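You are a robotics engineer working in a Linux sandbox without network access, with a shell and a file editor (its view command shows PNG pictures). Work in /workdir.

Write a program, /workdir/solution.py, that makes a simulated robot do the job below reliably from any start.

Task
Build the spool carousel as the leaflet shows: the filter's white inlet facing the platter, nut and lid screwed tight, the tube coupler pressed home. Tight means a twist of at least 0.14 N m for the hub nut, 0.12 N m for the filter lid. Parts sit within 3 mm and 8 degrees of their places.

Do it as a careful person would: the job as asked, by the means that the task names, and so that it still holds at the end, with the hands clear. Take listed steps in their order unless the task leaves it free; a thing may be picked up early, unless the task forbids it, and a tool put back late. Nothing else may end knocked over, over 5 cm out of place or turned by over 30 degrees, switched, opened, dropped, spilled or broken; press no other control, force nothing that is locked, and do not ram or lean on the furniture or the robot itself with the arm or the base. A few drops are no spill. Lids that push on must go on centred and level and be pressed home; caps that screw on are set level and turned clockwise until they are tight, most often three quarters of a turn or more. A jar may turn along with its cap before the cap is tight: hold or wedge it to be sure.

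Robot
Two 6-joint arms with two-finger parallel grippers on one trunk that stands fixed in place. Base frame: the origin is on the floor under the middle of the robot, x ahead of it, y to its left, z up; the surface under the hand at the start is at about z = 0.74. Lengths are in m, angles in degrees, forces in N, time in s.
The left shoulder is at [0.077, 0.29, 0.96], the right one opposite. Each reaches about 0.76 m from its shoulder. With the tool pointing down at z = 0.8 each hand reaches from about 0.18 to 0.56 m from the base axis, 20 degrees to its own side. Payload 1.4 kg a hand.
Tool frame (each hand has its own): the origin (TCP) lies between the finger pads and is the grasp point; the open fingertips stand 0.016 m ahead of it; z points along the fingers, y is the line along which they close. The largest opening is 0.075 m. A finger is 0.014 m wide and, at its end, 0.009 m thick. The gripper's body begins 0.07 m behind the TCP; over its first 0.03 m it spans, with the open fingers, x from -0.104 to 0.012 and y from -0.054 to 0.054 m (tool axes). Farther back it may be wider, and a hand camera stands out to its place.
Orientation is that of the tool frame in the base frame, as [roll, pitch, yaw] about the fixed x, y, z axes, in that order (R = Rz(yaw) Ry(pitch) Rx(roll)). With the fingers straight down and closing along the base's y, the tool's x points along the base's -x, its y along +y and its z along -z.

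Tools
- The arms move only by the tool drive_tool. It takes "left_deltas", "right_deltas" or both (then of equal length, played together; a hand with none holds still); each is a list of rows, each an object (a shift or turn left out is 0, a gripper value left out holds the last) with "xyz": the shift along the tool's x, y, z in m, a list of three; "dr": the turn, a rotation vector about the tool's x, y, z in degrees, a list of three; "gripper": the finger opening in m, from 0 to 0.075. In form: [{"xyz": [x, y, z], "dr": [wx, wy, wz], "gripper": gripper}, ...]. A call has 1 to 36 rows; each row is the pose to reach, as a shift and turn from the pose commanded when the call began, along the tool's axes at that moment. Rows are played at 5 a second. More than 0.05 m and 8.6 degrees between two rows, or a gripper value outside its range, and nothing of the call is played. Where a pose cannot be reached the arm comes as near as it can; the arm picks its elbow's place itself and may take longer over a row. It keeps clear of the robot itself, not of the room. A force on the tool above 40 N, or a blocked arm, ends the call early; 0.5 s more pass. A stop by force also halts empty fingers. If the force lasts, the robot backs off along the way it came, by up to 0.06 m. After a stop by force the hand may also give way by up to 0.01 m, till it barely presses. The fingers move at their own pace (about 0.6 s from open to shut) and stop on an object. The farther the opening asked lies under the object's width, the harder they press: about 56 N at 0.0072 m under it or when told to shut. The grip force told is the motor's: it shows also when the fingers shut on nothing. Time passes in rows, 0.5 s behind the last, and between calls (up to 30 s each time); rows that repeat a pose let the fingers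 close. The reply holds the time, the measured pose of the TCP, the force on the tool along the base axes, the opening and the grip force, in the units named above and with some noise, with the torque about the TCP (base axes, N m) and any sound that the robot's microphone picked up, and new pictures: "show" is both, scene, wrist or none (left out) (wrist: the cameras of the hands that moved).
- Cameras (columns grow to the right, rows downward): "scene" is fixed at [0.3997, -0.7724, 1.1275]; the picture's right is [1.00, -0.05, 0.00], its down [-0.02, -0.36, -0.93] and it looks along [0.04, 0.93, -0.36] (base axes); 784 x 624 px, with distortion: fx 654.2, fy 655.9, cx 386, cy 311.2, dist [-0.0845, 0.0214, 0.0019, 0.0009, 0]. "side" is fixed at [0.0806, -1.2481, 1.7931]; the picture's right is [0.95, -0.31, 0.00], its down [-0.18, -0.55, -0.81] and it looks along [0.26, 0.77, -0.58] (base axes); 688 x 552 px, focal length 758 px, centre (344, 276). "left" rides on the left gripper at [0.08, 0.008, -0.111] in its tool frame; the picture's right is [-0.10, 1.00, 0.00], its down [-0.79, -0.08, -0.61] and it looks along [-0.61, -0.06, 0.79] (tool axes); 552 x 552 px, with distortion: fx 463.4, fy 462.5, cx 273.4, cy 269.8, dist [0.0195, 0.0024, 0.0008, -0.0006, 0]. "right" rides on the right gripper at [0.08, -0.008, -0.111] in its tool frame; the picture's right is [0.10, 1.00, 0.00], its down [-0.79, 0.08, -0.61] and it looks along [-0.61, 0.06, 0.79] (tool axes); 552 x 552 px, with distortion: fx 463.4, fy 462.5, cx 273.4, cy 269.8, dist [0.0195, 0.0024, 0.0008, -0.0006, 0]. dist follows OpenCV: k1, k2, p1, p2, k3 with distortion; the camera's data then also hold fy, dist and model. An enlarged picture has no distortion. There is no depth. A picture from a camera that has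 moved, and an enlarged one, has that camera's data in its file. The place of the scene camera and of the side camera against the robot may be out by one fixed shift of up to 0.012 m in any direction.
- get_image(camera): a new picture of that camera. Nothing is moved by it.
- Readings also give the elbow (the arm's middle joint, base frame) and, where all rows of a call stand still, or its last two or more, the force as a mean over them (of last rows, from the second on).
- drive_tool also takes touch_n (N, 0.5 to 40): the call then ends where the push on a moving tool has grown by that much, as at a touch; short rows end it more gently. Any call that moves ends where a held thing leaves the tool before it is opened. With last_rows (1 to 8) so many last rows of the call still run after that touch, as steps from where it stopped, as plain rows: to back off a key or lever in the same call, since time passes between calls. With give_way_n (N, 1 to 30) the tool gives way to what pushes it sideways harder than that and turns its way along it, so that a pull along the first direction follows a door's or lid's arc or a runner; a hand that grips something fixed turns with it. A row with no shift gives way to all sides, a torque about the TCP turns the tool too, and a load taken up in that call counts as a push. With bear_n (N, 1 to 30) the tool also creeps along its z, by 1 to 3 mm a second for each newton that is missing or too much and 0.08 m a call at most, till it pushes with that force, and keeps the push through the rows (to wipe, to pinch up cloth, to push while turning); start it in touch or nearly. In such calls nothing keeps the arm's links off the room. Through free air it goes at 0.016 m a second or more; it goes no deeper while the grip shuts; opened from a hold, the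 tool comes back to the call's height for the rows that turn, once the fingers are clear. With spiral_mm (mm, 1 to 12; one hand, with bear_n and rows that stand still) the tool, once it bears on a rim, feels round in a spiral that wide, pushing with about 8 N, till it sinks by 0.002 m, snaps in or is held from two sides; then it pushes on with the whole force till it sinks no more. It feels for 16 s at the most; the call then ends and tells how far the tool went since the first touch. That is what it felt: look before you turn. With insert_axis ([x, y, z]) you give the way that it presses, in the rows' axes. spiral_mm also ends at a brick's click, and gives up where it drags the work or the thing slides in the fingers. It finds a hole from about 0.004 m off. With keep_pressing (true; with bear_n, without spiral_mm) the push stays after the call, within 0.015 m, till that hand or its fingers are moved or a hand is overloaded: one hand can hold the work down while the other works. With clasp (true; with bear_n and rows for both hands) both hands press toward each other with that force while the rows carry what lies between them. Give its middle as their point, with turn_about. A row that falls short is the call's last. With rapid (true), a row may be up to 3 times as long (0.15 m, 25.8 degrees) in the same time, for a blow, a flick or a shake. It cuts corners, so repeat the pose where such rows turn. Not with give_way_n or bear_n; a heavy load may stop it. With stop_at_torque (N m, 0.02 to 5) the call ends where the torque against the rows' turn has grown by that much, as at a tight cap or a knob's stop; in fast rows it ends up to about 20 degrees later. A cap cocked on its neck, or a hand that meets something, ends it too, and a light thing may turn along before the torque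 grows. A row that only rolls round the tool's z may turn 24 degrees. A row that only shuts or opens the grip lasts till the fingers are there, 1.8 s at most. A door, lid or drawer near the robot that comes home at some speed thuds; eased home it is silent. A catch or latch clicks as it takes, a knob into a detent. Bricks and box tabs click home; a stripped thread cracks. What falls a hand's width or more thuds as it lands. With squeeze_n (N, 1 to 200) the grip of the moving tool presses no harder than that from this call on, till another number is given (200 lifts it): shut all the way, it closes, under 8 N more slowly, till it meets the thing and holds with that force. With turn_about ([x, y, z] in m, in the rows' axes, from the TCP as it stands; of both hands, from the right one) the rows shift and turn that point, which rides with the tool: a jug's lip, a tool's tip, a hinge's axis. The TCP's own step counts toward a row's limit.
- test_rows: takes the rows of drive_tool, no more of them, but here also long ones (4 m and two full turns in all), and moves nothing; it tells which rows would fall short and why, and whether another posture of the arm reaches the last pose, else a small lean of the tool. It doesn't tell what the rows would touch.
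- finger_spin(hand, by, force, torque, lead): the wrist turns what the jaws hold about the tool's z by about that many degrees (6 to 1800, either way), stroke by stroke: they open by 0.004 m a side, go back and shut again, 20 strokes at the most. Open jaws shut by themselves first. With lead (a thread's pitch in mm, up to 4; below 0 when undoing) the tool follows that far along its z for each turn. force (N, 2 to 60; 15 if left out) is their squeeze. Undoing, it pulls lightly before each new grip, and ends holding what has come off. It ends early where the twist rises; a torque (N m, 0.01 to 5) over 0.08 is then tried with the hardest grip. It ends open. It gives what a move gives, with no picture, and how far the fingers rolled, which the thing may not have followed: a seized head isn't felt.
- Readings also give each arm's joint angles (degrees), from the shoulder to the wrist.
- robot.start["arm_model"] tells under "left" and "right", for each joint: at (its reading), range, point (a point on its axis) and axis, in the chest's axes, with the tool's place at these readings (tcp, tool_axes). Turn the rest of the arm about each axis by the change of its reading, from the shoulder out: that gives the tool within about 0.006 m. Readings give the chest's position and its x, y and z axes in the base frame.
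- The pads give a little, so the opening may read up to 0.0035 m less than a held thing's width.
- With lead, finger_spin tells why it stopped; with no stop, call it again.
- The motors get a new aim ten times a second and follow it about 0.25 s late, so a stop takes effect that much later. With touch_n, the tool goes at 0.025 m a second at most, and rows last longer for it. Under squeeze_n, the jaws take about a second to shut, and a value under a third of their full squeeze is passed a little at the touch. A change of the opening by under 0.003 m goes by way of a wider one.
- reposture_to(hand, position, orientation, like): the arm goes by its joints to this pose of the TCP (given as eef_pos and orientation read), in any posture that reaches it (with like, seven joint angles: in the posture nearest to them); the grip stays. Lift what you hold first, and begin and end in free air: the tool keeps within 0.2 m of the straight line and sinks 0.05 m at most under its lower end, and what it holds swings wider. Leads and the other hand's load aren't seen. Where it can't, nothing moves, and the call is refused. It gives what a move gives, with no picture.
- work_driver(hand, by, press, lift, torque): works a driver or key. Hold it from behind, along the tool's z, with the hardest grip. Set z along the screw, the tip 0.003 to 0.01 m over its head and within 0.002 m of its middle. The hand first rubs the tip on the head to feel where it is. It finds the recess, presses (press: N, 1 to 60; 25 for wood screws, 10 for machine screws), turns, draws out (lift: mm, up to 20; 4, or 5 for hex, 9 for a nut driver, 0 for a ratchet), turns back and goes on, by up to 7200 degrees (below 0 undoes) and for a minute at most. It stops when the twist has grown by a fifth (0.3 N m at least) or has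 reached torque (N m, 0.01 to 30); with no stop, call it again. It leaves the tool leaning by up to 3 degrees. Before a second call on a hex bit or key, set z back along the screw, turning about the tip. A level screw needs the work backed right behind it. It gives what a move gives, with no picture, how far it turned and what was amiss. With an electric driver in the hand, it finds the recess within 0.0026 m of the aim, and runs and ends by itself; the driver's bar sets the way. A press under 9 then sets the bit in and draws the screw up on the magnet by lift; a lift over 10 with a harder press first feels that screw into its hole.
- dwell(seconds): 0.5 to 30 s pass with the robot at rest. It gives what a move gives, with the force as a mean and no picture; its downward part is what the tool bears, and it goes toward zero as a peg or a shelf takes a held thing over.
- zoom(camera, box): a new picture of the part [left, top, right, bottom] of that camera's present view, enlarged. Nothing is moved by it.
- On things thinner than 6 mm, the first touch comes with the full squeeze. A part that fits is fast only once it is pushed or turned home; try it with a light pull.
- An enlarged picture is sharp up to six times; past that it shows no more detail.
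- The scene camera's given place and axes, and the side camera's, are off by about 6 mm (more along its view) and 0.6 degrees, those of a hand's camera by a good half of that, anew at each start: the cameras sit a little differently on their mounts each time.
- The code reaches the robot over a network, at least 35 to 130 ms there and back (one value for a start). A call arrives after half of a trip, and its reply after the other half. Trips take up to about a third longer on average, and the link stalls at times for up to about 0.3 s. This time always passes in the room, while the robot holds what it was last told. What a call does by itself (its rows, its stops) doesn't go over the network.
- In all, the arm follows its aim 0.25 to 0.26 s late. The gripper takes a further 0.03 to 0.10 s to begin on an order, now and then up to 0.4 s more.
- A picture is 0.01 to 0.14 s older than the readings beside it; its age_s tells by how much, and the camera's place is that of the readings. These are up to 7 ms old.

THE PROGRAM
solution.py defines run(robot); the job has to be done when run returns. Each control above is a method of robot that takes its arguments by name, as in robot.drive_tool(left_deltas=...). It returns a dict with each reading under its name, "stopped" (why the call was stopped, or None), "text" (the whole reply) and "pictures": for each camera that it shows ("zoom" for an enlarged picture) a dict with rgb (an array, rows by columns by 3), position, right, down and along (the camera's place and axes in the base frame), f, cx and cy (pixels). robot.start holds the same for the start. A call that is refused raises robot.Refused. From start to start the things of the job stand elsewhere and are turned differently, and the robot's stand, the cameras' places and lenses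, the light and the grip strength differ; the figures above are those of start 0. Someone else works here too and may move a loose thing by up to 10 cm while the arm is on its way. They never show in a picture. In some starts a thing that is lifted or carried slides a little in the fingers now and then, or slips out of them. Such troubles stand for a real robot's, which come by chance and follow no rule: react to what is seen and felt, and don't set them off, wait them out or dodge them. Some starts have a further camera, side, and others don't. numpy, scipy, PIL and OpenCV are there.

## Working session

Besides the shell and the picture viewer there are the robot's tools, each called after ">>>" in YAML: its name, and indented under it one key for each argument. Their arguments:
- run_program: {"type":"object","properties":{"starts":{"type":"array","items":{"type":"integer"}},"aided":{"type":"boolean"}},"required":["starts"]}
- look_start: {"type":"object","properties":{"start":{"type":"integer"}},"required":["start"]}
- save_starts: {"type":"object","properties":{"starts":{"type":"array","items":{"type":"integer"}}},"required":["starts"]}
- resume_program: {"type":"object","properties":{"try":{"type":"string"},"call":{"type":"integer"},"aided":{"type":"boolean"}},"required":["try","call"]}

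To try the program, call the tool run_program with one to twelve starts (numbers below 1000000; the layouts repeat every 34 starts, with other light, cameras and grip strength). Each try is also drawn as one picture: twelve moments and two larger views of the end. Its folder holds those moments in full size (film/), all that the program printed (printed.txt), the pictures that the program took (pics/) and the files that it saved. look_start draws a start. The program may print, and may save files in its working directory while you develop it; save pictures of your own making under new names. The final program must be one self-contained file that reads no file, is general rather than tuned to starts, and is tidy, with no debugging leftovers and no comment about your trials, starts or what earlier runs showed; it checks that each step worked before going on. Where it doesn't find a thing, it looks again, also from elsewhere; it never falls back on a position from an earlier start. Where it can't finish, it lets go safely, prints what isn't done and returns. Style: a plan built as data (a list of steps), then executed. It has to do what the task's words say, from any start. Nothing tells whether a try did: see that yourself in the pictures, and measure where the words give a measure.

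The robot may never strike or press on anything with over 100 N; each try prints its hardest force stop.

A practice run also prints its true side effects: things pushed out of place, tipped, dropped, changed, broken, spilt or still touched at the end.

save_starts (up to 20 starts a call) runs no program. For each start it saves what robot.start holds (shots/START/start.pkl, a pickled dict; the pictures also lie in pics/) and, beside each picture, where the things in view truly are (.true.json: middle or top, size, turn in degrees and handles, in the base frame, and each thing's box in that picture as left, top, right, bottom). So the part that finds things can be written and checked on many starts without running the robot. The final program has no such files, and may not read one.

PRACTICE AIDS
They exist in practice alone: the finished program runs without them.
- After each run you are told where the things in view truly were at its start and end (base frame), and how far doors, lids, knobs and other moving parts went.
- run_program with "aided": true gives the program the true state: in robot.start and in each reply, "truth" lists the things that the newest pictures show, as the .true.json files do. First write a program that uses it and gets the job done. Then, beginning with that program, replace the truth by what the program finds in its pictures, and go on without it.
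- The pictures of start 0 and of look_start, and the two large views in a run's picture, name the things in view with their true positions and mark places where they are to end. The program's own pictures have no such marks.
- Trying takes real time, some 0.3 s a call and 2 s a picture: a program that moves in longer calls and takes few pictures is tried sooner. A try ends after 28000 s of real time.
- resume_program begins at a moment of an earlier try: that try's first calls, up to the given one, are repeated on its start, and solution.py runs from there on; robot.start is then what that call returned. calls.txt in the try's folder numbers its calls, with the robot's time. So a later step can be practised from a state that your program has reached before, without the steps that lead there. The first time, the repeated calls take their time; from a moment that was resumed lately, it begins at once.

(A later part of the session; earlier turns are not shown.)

View /workdir/tmp/m6.png

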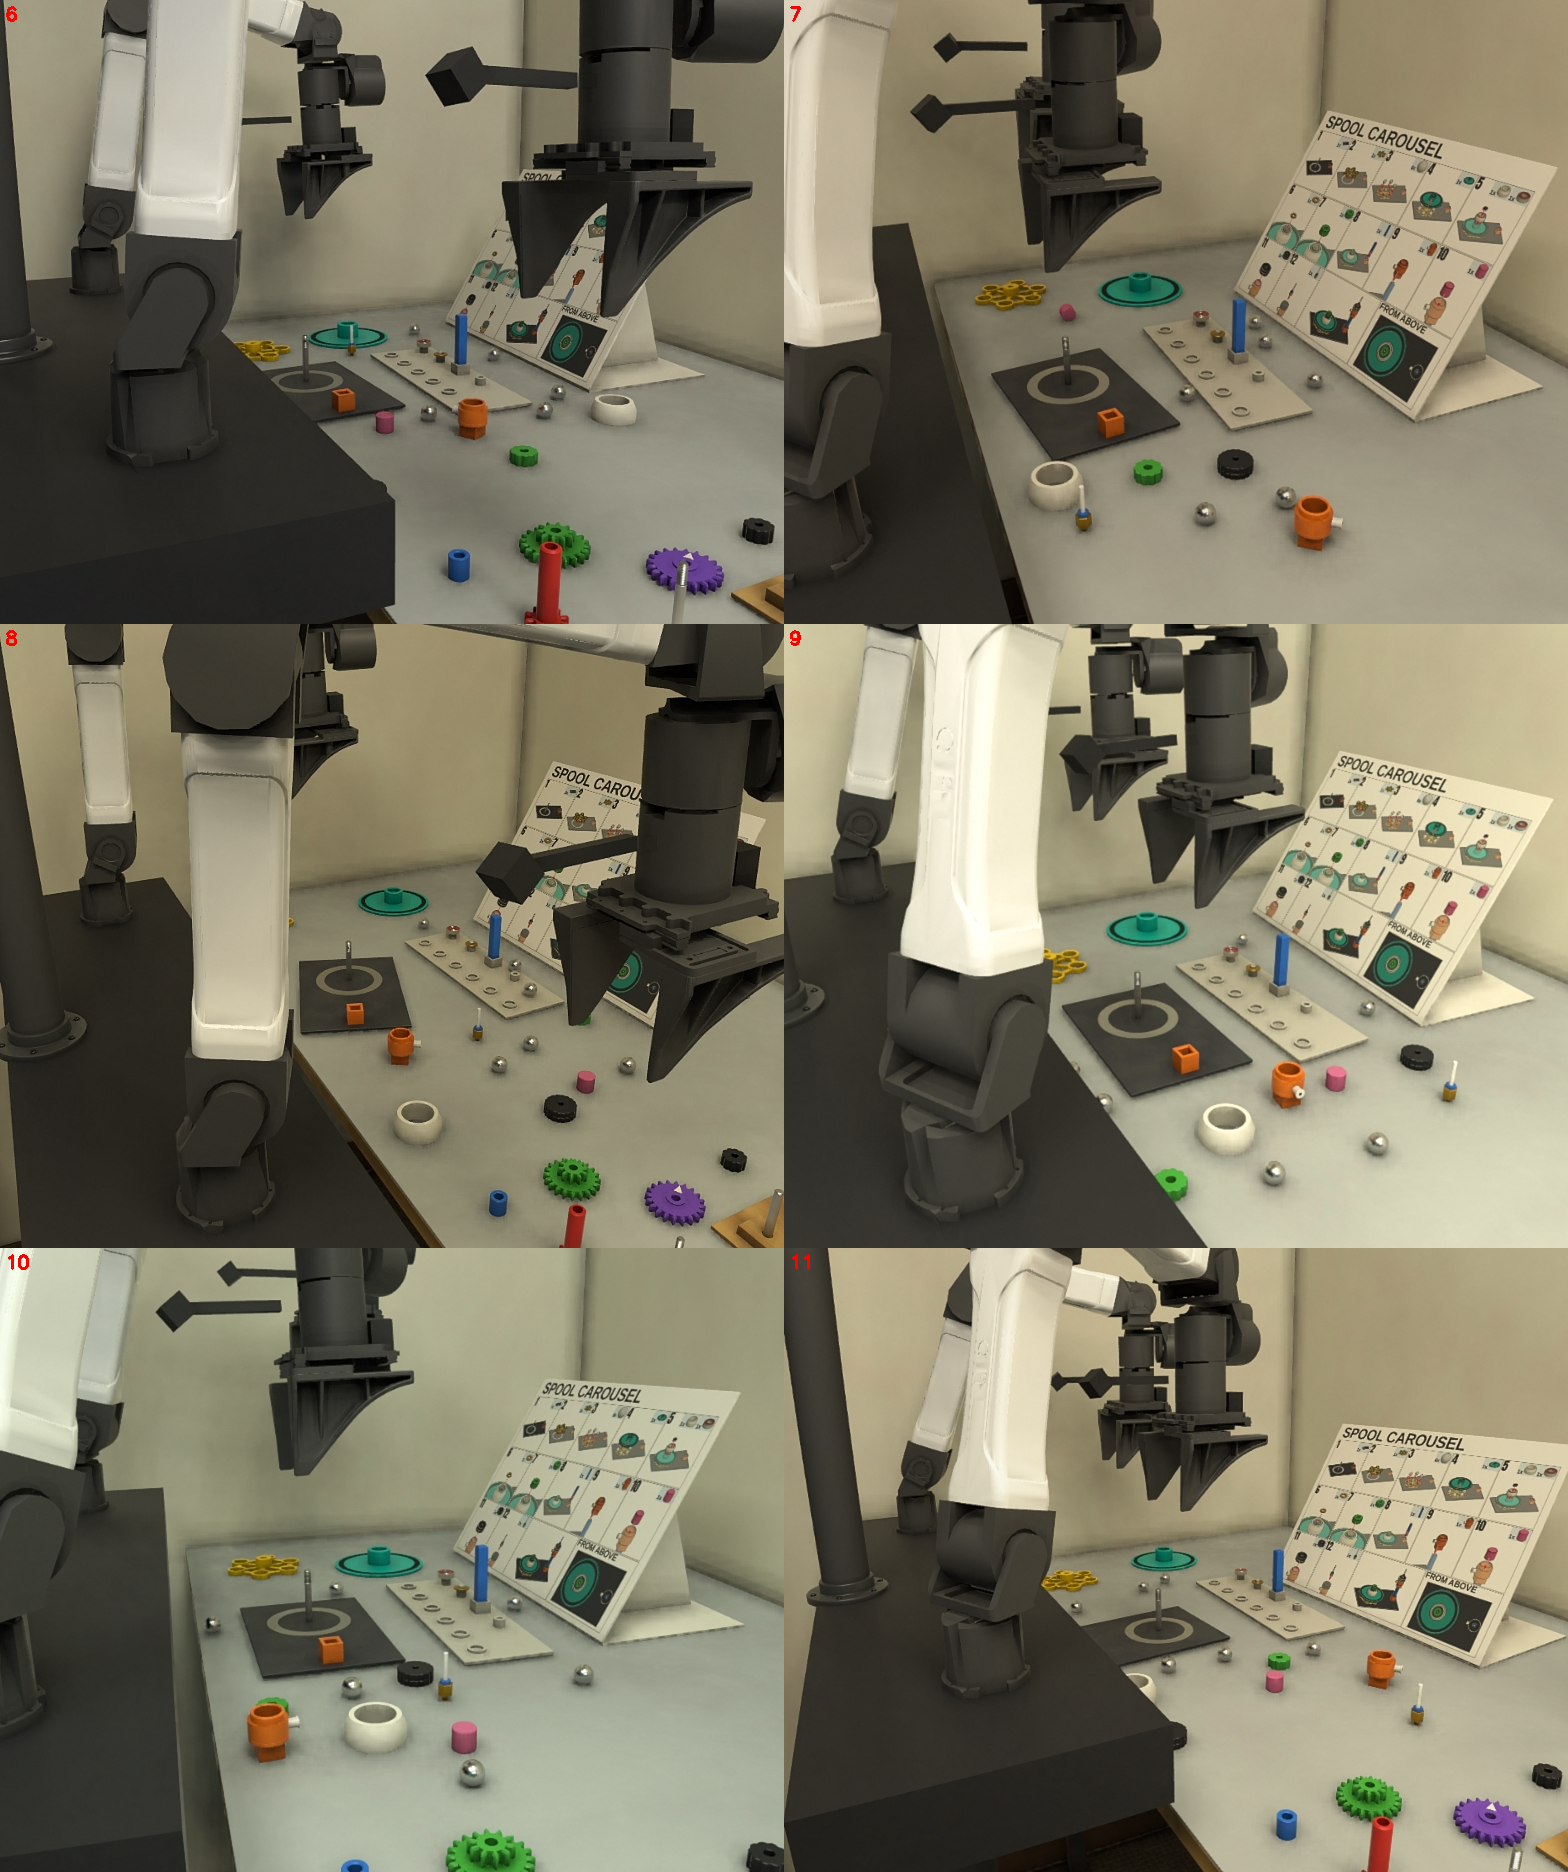

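View /workdir/tmp/m12.png

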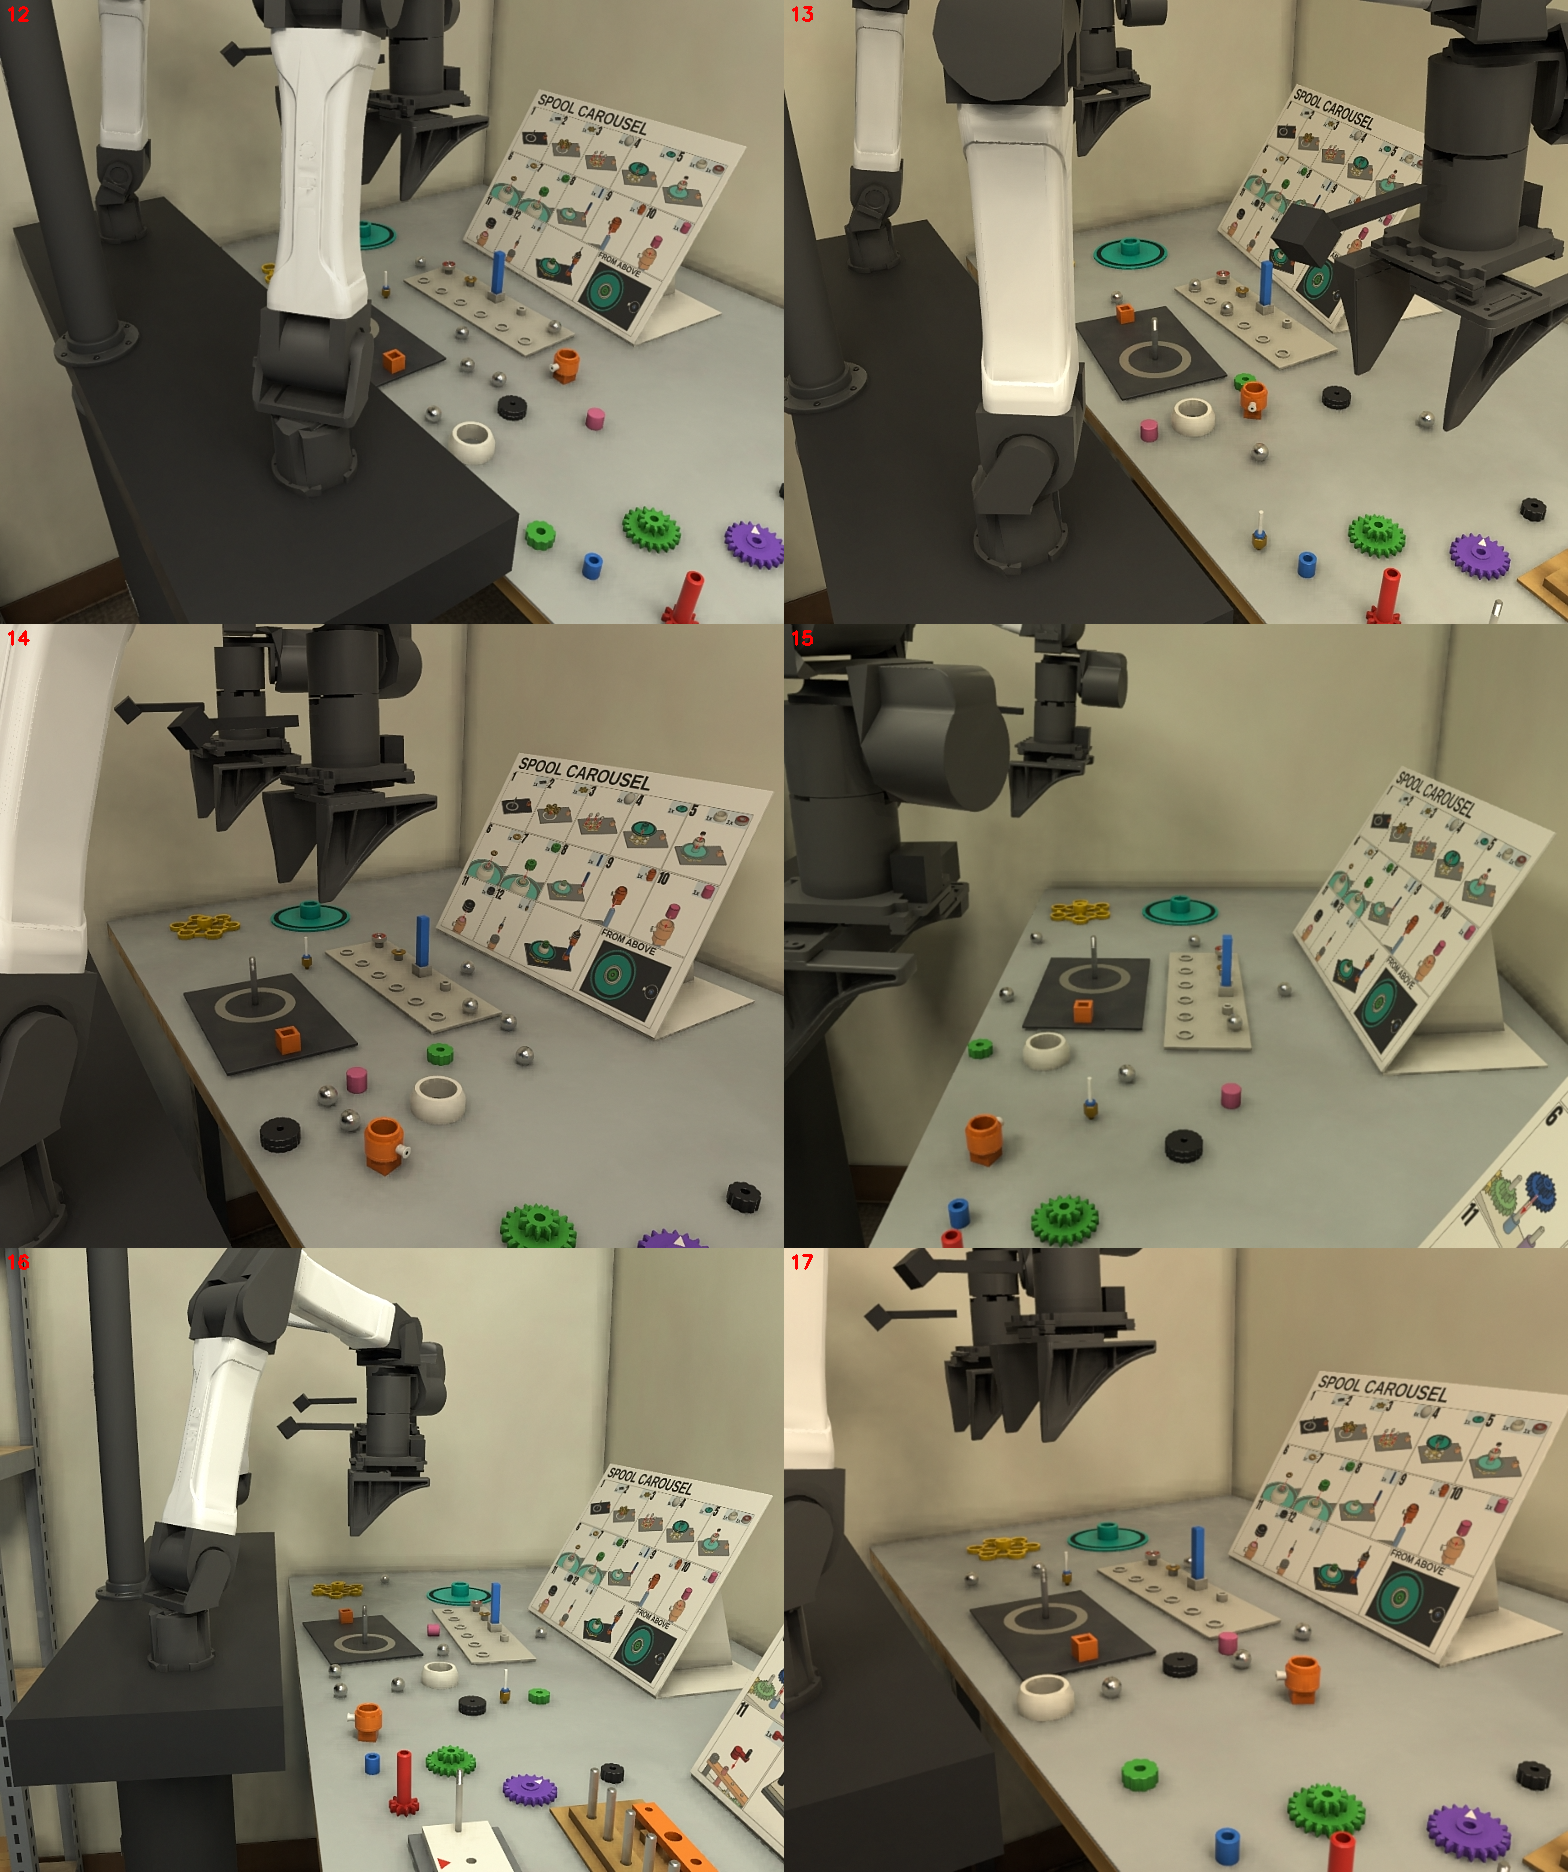

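```bash
cd /workdir; cat > solution.py <<'E'
import numpy as np, cv2
def run(robot):
    p=robot.start['pictures']['scene']
    # leaflet corners in the scene picture
    Q=np.float32([[520,129],[773,167],[655,414],[437,304]])
    H=cv2.getPerspectiveTransform(np.float32([[0,0],[1,0],[1,1],[0,1]]),Q)
    for (u0,u1) in ((0,.36),(.32,.68),(.64,1)):
      for (v0,v1) in ((0.05,.4),(.36,.7),(.66,1)):
        c=cv2.perspectiveTransform(np.float32([[[u0,v0],[u1,v0],[u1,v1],[u0,v1]]]),H)[0]
        box=[int(c[:,0].min()),int(c[:,1].min()),min(783,int(c[:,0].max())+1),int(c[:,1].max())+1]
        robot.zoom(camera='scene', box=box)
E
```

```text
(no output)
```

>>> run_program:
  starts: [14]

```text
start 14: the program ran to its end; ended at 1 s after 9 calls; force stops 0; side effects: none; picture: runs/004_start14/film.png
truly, at the start (base frame, m): carousel base middle [0.341, 0.077, 0.773], turned -93.0 degrees; ball cage middle [0.372, 0.423, 0.749], turned -88.0 degrees; steel ball middle [0.332, -0.161, 0.749], turned 151.0 degrees; steel ball middle [0.332, -0.115, 0.749], turned -170.0 degrees; steel ball middle [0.541, -0.148, 0.749], turned -19.0 degrees; steel ball middle [0.627, 0.072, 0.749], turned -159.0 degrees; steel ball middle [0.554, -0.034, 0.755], turned 43.0 degrees; steel ball middle [0.574, -0.08, 0.749], turned 121.0 degrees; spool platter middle [0.538, 0.385, 0.753], turned -7.0 degrees; ball bearing middle [0.566, 0.205, 0.759], turned -90.0 degrees; hub adapter middle [0.418, -0.172, 0.751], turned 31.0 degrees; brass washer middle [0.566, 0.15, 0.757], turned -90.0 degrees; filter post middle [0.566, 0.09, 0.786], turned -90.0 degrees; filter housing middle [0.335, -0.222, 0.759], turned 110.0 degrees; felt wiper middle [0.368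, -0.105, 0.749], turned 0.0 degrees; hub nut middle [0.47, -0.097, 0.746], turned 44.0 degrees
truly, at the end (base frame, m): carousel base middle [0.341, 0.077, 0.773], turned -93.0 degrees; ball cage middle [0.372, 0.423, 0.749], turned -88.0 degrees; steel ball middle [0.332, -0.161, 0.749], turned 151.0 degrees; steel ball middle [0.332, -0.115, 0.749], turned -170.0 degrees; steel ball middle [0.541, -0.148, 0.749], turned -19.0 degrees; steel ball middle [0.627, 0.072, 0.749], turned -159.0 degrees; steel ball middle [0.554, -0.034, 0.755], turned 43.0 degrees; steel ball middle [0.574, -0.08, 0.749], turned 121.0 degrees; spool platter middle [0.538, 0.385, 0.753], turned -7.0 degrees; ball bearing middle [0.566, 0.205, 0.759], turned -90.0 degrees; hub adapter middle [0.418, -0.172, 0.751], turned 31.0 degrees; brass washer middle [0.566, 0.15, 0.757], turned -90.0 degrees; filter post middle [0.566, 0.09, 0.786], turned -90.0 degrees; filter housing middle [0.335, -0.222, 0.759], turned 110.0 degrees; felt wiper middle [0.368, -0.105, 0.749], turned 0.0 degrees; hub nut middle [0.47, -0.097, 0.746], turned 44.0 degrees
```

```bash
cd /workdir/tmp; python3 - <<'E'
import json,cv2,numpy as np
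d='../runs/004_start14/pics/'
s=json.load(open(d+'000_scene.json'))
K=np.array([[s['f'],0,s['cx']],[0,s['fy'],s['cy']],[0,0,1]])
Q=np.float32([[520,129],[773,167],[655,414],[437,304]])
N=cv2.undistortPoints(Q[:,None],K,np.array(s['dist']))[:,0]
W,Hh=2000,1400
H=cv2.getPerspectiveTransform(np.float32([[0,0],[W,0],[W,Hh],[0,Hh]]),N.astype(np.float32))
out=np.zeros((Hh,W,3),np.uint8)
import glob
best=np.full((Hh,W),-1.0)
for f in sorted(glob.glob(d+'*_zoom.json')):
    z=json.load(open(f)); im=cv2.imread(f[:-4]+'png')
    Kz=np.array([[z['f'],0,z['cx']],[0,z['f'],z['cy']],[0,0,1]])
    w=cv2.warpPerspective(im,Kz@H,(W,Hh),flags=cv2.WARP_INVERSE_MAP|cv2.INTER_CUBIC)
    m=cv2.warpPerspective(np.ones(im.shape[:2],np.float32),Kz@H,(W,Hh),flags=cv2.WARP_INVERSE_MAP)>0.99
    sc=m*z['f']; u=sc>np.maximum(best,0); out[u]=w[u]; best[u]=sc[u]
    print(z['f'],im.shape)
cv2.imwrite('leaflet.png',out)
E
```

```text
5398.4 (630, 784, 3)
5274.6 (630, 784, 3)
4908.0 (630, 784, 3)
4506.3 (630, 784, 3)
4609.1 (630, 784, 3)
4246.9 (630, 784, 3)
3583.0 (630, 784, 3)
3815.3 (630, 784, 3)
3629.8 (630, 784, 3)
```

View /workdir/tmp/leaflet.png

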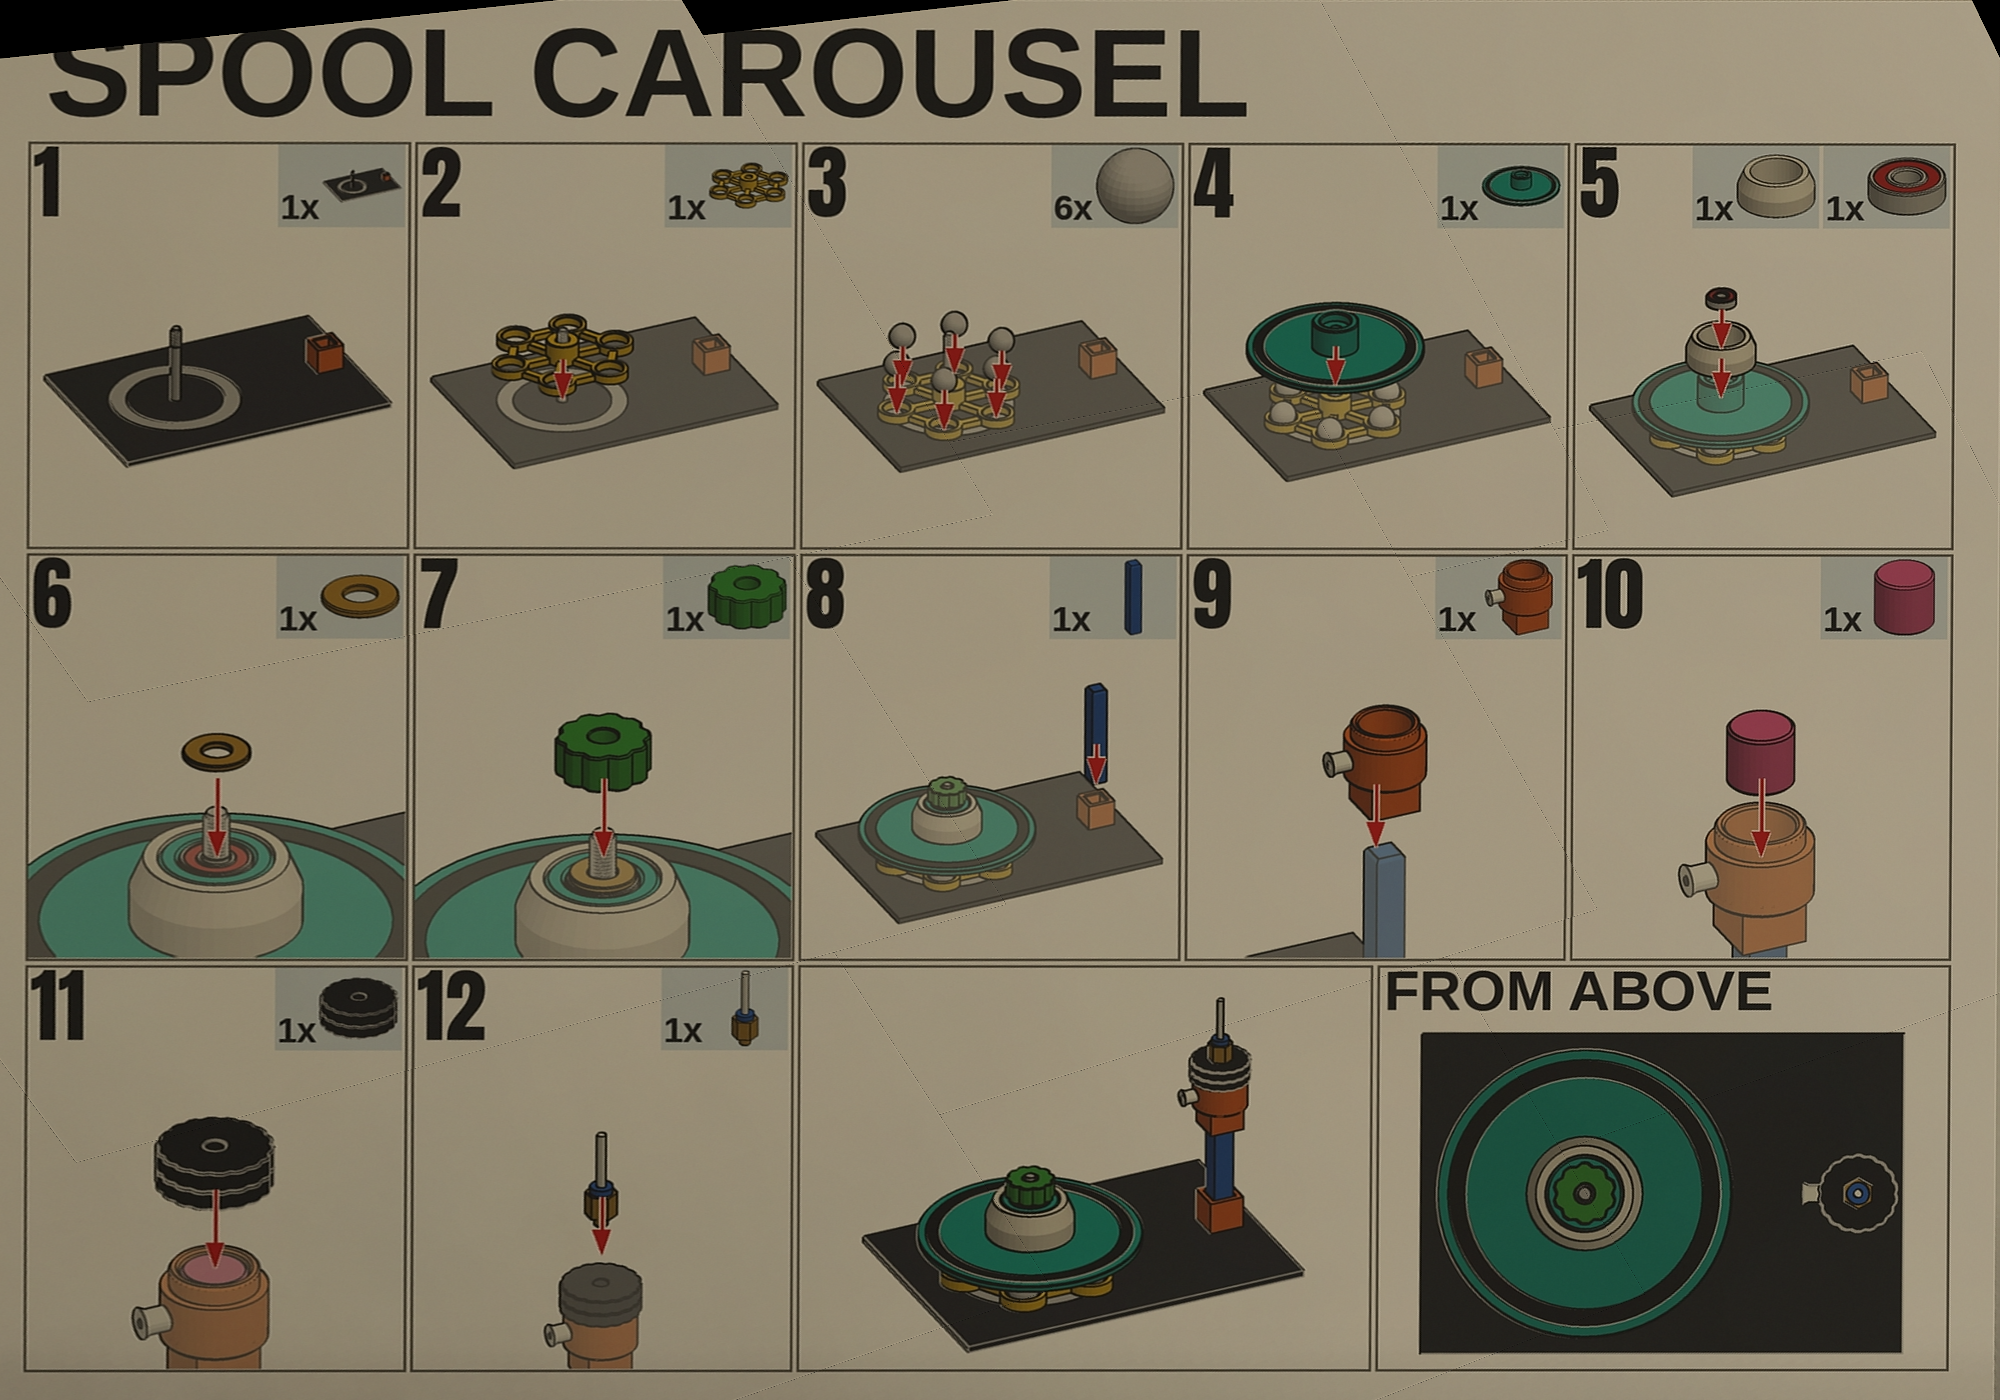

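```bash
cd /workdir
python3 - <<'E'
import pickle,numpy as np
from scipy.spatial.transform import Rotation as Rot
np.set_printoptions(precision=4,suppress=True,linewidth=150)
for i in (0,1,2,8,25):
  s=pickle.load(open(f'shots/{i}/start.pkl','rb'))
  for h in('left','right'):
    m=s['arm_model'][h]
    idx=[0,1,3,4,5,6]
    P=np.array(m['point'])[idx];A=np.array(m['axis'])[idx];q=np.radians(m['at'])[idx]
    # bring to zero readings
    T=np.eye(4);P0=[];A0=[]
    for p,a,qq in zip(P,A,q):
        a=a/np.linalg.norm(a)
        P0.append(T[:3,:3]@p+T[:3,3]);A0.append(T[:3,:3]@a)
        R=Rot.from_rotvec(-a*qq).as_matrix();E=np.eye(4);E[:3,:3]=R;E[:3,3]=p-R@p
        T=T@E
    print(i,h,np.array(P0).round(4).tolist(),np.array(A0).round(3).tolist(),T[:3,:3]@m['tcp']+T[:3,3],(T[:3,:3]@np.array(m['tool_axes']).T).round(3).tolist())
    p=s['pictures'][h]; R=Rot.from_euler('xyz',s[h+'_orientation'],degrees=True).as_matrix()
    print('   cam',R.T@(p['position']-s[h+'_eef_pos']),R.T@p['right'],R.T@p['along'],p['f'],p['fy'],p['cx'],p['cy'],p['dist'])
import json,glob
for i in range(34):
    T={}
    for f in glob.glob(f'shots/{i}/pics/*.true.json'):
        for t in json.load(open(f))['things']:
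            T[(t['name'],tuple(t['centre']))]=t
    out=[]
    for (n,c),t in T.items():
        d=min(np.hypot(c[0]-.06,c[1]-.3),np.hypot(c[0]-.06,c[1]+.3))
        dm=min(np.hypot(c[0]-.06,c[1]-.3),np.hypot(c[0]-.06,c[1]+.3))
        if d>0.55 or dm<0.2 or (n=='felt wiper' and t['tilt']): out.append(f"{n}{c} d={d:.2f} t={t['tilt']}")
    print(i,out)
E
```

```text
0 left [[0.06, 0.3, -0.0409], [0.08, 0.3, 0.0], [0.08, 0.3, 0.264], [0.02, 0.3, 0.5091], [-0.0194, 0.3, 0.583], [0.02, 0.2647, 0.583]] [[0.0, 0.0, -1.0], [0.0, 1.0, 0.0], [0.0, 1.0, -0.0], [0.0, 1.0, -0.0], [-1.0, 0.0, 0.0], [-0.0, 1.0, 0.0]] [0.0641 0.1337 0.583 ] [[1.0, 0.0, 0.0], [-0.0, -0.0, -1.0], [-0.0, 1.0, -0.0]]
   cam [ 0.0803  0.0085 -0.1106] [-0.0984  0.9951  0.0007] [-0.6093 -0.0607  0.7907] 463.4 462.5 273.4 269.8 [ 0.0195  0.0024  0.0008 -0.0006  0.    ]
0 right [[0.06, -0.3, -0.0409], [0.08, -0.3, 0.0], [0.0799, -0.3, 0.264], [0.0199, -0.3, 0.509], [-0.0196, -0.3, 0.583], [0.0199, -0.2647, 0.5831]] [[0.0, 0.0, 1.0], [0.0, 1.0, 0.0], [0.0, 1.0, -0.0], [0.0, 1.0, -0.0], [1.0, -0.0, 0.0], [0.0, 1.0, -0.0]] [ 0.0639 -0.1337  0.5831] [[1.0, 0.0, 0.0], [-0.0, -0.0, 1.0], [0.0, -1.0, -0.0]]
   cam [ 0.08   -0.0079 -0.1107] [0.0968 0.9954 0.0006] [-0.6095  0.0587  0.7907] 463.4 462.5 273.4 269.8 [ 0.0195  0.0024  0.0008 -0.0006  0.    ]
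1 left [[0.06, 0.3, -0.0409], [0.08, 0.3, 0.0], [0.08, 0.2999, 0.264], [0.0199, 0.3, 0.509], [-0.0196, 0.3, 0.5831], [0.0199, 0.2648, 0.583]] [[0.0, 0.0, -1.0], [-0.0, 1.0, 0.0], [-0.0, 1.0, 0.0], [-0.0, 1.0, 0.0], [-1.0, -0.0, -0.0], [-0.0, 1.0, 0.0]] [0.064  0.1338 0.583 ] [[1.0, -0.0, 0.0], [0.0, -0.0, -1.0], [0.0, 1.0, -0.0]]
   cam [ 0.0808  0.0071 -0.1105] [-0.0974  0.9953  0.001 ] [-0.6088 -0.0602  0.7909] 463.4 462.5 273.4 269.8 [ 0.0195  0.0024  0.0008 -0.0006  0.    ]
1 right [[0.06, -0.3, -0.0409], [0.08, -0.2999, 0.0], [0.08, -0.2999, 0.264], [0.02, -0.3, 0.5091], [-0.0194, -0.2999, 0.583], [0.02, -0.2646, 0.5831]] [[0.0, 0.0, 1.0], [0.0, 1.0, 0.0], [0.0, 1.0, 0.0], [0.0, 1.0, -0.0], [1.0, -0.0, -0.0], [0.0, 1.0, 0.0]] [ 0.0641 -0.1336  0.5831] [[1.0, 0.0, 0.0], [-0.0, 0.0, 1.0], [-0.0, -1.0, 0.0]]
   cam [ 0.0814 -0.0075 -0.1109] [0.0967 0.9953 0.0001] [-0.6097  0.0592  0.7904] 463.4 462.5 273.4 269.8 [ 0.0195  0.0024  0.0008 -0.0006  0.    ]
2 left [[0.06, 0.3, -0.0409], [0.08, 0.2999, -0.0], [0.08, 0.3, 0.264], [0.02, 0.3, 0.509], [-0.0194, 0.3, 0.5829], [0.0201, 0.2646, 0.583]] [[0.0, 0.0, -1.0], [0.0, 1.0, 0.0], [0.0, 1.0, -0.0], [0.0, 1.0, 0.0], [-1.0, 0.0, 0.0], [0.0, 1.0, -0.0]] [0.0641 0.1337 0.583 ] [[1.0, 0.0, -0.0], [0.0, 0.0, -1.0], [-0.0, 1.0, 0.0]]
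   cam [ 0.0811  0.0084 -0.1104] [-0.0972  0.9953 -0.    ] [-0.6091 -0.0595  0.791 ] 463.4 462.5 273.4 269.8 [ 0.0195  0.0024  0.0008 -0.0006  0.    ]
2 right [[0.06, -0.3, -0.0409], [0.08, -0.3, -0.0], [0.0801, -0.3, 0.264], [0.0201, -0.3, 0.5089], [-0.0194, -0.3, 0.5829], [0.0201, -0.2647, 0.5829]] [[0.0, 0.0, 1.0], [-0.0, 1.0, 0.0], [-0.0, 1.0, 0.0], [-0.0, 1.0, -0.0], [1.0, 0.0, -0.0], [-0.0, 1.0, 0.0]] [ 0.064  -0.1337  0.5829] [[1.0, -0.0, -0.0], [0.0, 0.0, 1.0], [-0.0, -1.0, 0.0]]
   cam [ 0.0799 -0.0074 -0.1109] [ 0.098   0.9952 -0.0001] [-0.6091  0.0601  0.7909] 463.4 462.5 273.4 269.8 [ 0.0195  0.0024  0.0008 -0.0006  0.    ]
8 left [[0.06, 0.3, -0.0409], [0.08, 0.2999, 0.0], [0.08, 0.3, 0.264], [0.02, 0.3, 0.5089], [-0.0195, 0.3, 0.5829], [0.0201, 0.2647, 0.5829]] [[0.0, 0.0, -1.0], [-0.0, 1.0, 0.0], [-0.0, 1.0, -0.0], [-0.0, 1.0, 0.0], [-1.0, -0.0, -0.0], [-0.0, 1.0, -0.0]] [0.0641 0.1337 0.583 ] [[1.0, 0.0, 0.0], [0.0, 0.0, -1.0], [-0.0, 1.0, 0.0]]
   cam [ 0.0793  0.0074 -0.1099] [-0.0971  0.9953 -0.0001] [-0.61   -0.0594  0.7902] 463.4 462.5 273.4 269.8 [ 0.0195  0.0024  0.0008 -0.0006  0.    ]
8 right [[0.06, -0.3, -0.0409], [0.0799, -0.3, 0.0], [0.08, -0.3, 0.264], [0.02, -0.3, 0.509], [-0.0195, -0.3, 0.583], [0.02, -0.2647, 0.583]] [[0.0, 0.0, 1.0], [-0.0, 1.0, 0.0], [-0.0, 1.0, -0.0], [-0.0, 1.0, 0.0], [1.0, 0.0, -0.0], [0.0, 1.0, 0.0]] [ 0.0641 -0.1336  0.5831] [[1.0, -0.0, 0.0], [-0.0, 0.0, 1.0], [-0.0, -1.0, 0.0]]
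   cam [ 0.0808 -0.0088 -0.1109] [ 0.0971  0.9953 -0.0009] [-0.6092  0.0602  0.7908] 463.4 462.5 273.4 269.8 [ 0.0195  0.0024  0.0008 -0.0006  0.    ]
25 left [[0.06, 0.3, -0.0409], [0.08, 0.3, 0.0], [0.08, 0.2999, 0.264], [0.02, 0.3, 0.5089], [-0.0195, 0.3, 0.583], [0.02, 0.2647, 0.583]] [[0.0, 0.0, -1.0], [-0.0, 1.0, 0.0], [-0.0, 1.0, 0.0], [-0.0, 1.0, -0.0], [-1.0, -0.0, -0.0], [-0.0, 1.0, -0.0]] [0.064  0.1337 0.583 ] [[1.0, -0.0, 0.0], [0.0, 0.0, -1.0], [0.0, 1.0, 0.0]]
   cam [ 0.0798  0.0066 -0.1103] [-0.0968  0.9953  0.0007] [-0.6102 -0.06    0.79  ] 463.4 462.5 273.4 269.8 [ 0.0195  0.0024  0.0008 -0.0006  0.    ]
25 right [[0.06, -0.3, -0.0409], [0.08, -0.2999, 0.0], [0.08, -0.3, 0.264], [0.02, -0.3, 0.509], [-0.0195, -0.3, 0.5831], [0.02, -0.2647, 0.5831]] [[0.0, 0.0, 1.0], [-0.0, 1.0, 0.0], [-0.0, 1.0, 0.0], [-0.0, 1.0, -0.0], [1.0, 0.0, 0.0], [-0.0, 1.0, 0.0]] [ 0.064  -0.1337  0.5831] [[1.0, 0.0, -0.0], [-0.0, -0.0, 1.0], [0.0, -1.0, 0.0]]
   cam [ 0.0812 -0.008  -0.1105] [0.0968 0.9953 0.0012] [-0.61    0.0583  0.7903] 463.4 462.5 273.4 269.8 [ 0.0195  0.0024  0.0008 -0.0006  0.    ]
0 ['steel ball(0.62, 0.096, 0.749) d=0.60 t=0', 'spool platter(0.613, 0.307, 0.753) d=0.55 t=0', 'filter post(0.566, 0.04, 0.786) d=0.57 t=0', 'felt wiper(0.607, -0.2, 0.749) d=0.56 t=0']
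1 ['steel ball(0.606, 0.067, 0.749) d=0.59 t=0', 'steel ball(0.608, 0.018, 0.749) d=0.62 t=0', 'spool platter(0.678, 0.262, 0.753) d=0.62 t=0']
2 ['steel ball(0.614, -0.151, 0.749) d=0.57 t=0', 'steel ball(0.622, -0.04, 0.749) d=0.62 t=0', 'steel ball(0.61, 0.027, 0.749) d=0.61 t=0', 'spool platter(0.627, 0.353, 0.753) d=0.57 t=0', 'filter post(0.558, 0.026, 0.786) d=0.57 t=0', 'felt wiper(0.621, -0.097, 0.749) d=0.60 t=0']
3 ['steel ball(0.55, -0.024, 0.749) d=0.56 t=0', 'hub nut(0.577, -0.109, 0.746) d=0.55 t=0']
4 ['steel ball(0.63, 0.426, 0.749) d=0.58 t=0', 'steel ball(0.568, -0.024, 0.749) d=0.58 t=0', 'steel ball(0.639, -0.125, 0.749) d=0.60 t=0']
5 ['steel ball(0.629, 0.352, 0.749) d=0.57 t=0']
6 ['steel ball(0.586, 0.136, 0.749) d=0.55 t=0', 'steel ball(0.565, -0.046, 0.749) d=0.57 t=0']
7 ['steel ball(0.586, 0.131, 0.749) d=0.55 t=0', 'steel ball(0.574, -0.046, 0.749) d=0.57 t=0', 'steel ball(0.571, 0.071, 0.749) d=0.56 t=0', 'felt wiper(0.356, 0.26, 0.75) d=0.30 t=90']
8 ['steel ball(0.601, 0.103, 0.755) d=0.58 t=0', 'steel ball(0.575, 0.029, 0.755) d=0.58 t=0', 'hub nut(0.6, -0.05, 0.746) d=0.60 t=0']
9 ['steel ball(0.584, -0.099, 0.749) d=0.56 t=0', 'hub nut(0.228, -0.252, 0.746) d=0.17 t=0']
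10 []
11 ['brass washer(0.562, 0.068, 0.757) d=0.55 t=0', 'filter post(0.561, 0.008, 0.786) d=0.58 t=0']
12 []
13 ['steel ball(0.591, -0.1, 0.749) d=0.57 t=0']
14 ['steel ball(0.627, 0.072, 0.749) d=0.61 t=0', 'steel ball(0.554, -0.034, 0.755) d=0.56 t=0', 'steel ball(0.574, -0.08, 0.749) d=0.56 t=0']
15 ['steel ball(0.674, 0.081, 0.749) d=0.65 t=0', 'steel ball(0.6, -0.023, 0.755) d=0.61 t=0', 'ball bearing(0.599, 0.189, 0.759) d=0.55 t=0', 'brass washer(0.597, 0.134, 0.757) d=0.56 t=0', 'filter post(0.596, 0.074, 0.786) d=0.58 t=0']
16 ['steel ball(0.585, 0.057, 0.749) d=0.58 t=0', 'felt wiper(0.414, 0.094, 0.75) d=0.41 t=90']
17 ['steel ball(0.611, 0.077, 0.749) d=0.59 t=0', 'brass washer(0.566, 0.05, 0.757) d=0.56 t=0', 'filter post(0.566, -0.01, 0.786) d=0.58 t=0']
18 ['steel ball(0.6, -0.075, 0.749) d=0.59 t=0', 'steel ball(0.674, 0.277, 0.749) d=0.61 t=0', 'ball bearing(0.619, 0.211, 0.759) d=0.57 t=0', 'brass washer(0.623, 0.156, 0.757) d=0.58 t=0', 'filter post(0.627, 0.096, 0.786) d=0.60 t=0']
19 ['steel ball(0.611, 0.145, 0.749) d=0.57 t=0', 'filter post(0.566, 0.04, 0.786) d=0.57 t=0', 'felt wiper(0.473, 0.143, 0.75) d=0.44 t=90']
20 ['steel ball(0.639, -0.159, 0.749) d=0.60 t=0', 'ball bearing(0.616, 0.217, 0.759) d=0.56 t=0', 'brass washer(0.62, 0.162, 0.757) d=0.58 t=0', 'filter post(0.624, 0.102, 0.786) d=0.60 t=0']
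21 ['ball bearing(0.609, 0.068, 0.759) d=0.60 t=0', 'brass washer(0.605, 0.014, 0.757) d=0.62 t=0', 'filter post(0.6, -0.046, 0.786) d=0.60 t=0']
22 ['steel ball(0.676, -0.12, 0.749) d=0.64 t=0', 'spool platter(0.605, 0.385, 0.753) d=0.55 t=0', 'ball bearing(0.602, 0.186, 0.759) d=0.55 t=0', 'brass washer(0.604, 0.131, 0.757) d=0.57 t=0', 'filter post(0.607, 0.071, 0.786) d=0.59 t=0', 'felt wiper(0.665, 0.255, 0.749) d=0.61 t=0']
23 ['spool platter(0.619, 0.447, 0.753) d=0.58 t=0', 'ball bearing(0.616, 0.255, 0.759) d=0.56 t=0', 'brass washer(0.616, 0.2, 0.757) d=0.56 t=0', 'filter post(0.616, 0.14, 0.786) d=0.58 t=0']
24 ['steel ball(0.559, -0.008, 0.749) d=0.58 t=0', 'felt wiper(0.548, 0.085, 0.752) d=0.53 t=20']
25 []
26 []
27 ['filter housing(0.198, -0.387, 0.759) d=0.16 t=0']
28 ['steel ball(0.616, 0.182, 0.749) d=0.57 t=0', 'filter post(0.566, 0.04, 0.786) d=0.57 t=0']
29 ['steel ball(0.596, -0.137, 0.749) d=0.56 t=0', 'filter housing(0.62, -0.064, 0.759) d=0.61 t=0']
30 ['steel ball(0.622, -0.134, 0.749) d=0.59 t=0', 'steel ball(0.639, 0.071, 0.749) d=0.62 t=0']
31 ['hub nut(0.241, -0.291, 0.746) d=0.18 t=0']
32 ['steel ball(0.568, 0.088, 0.749) d=0.55 t=0']
33 ['filter post(0.592, 0.154, 0.786) d=0.55 t=0']
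```

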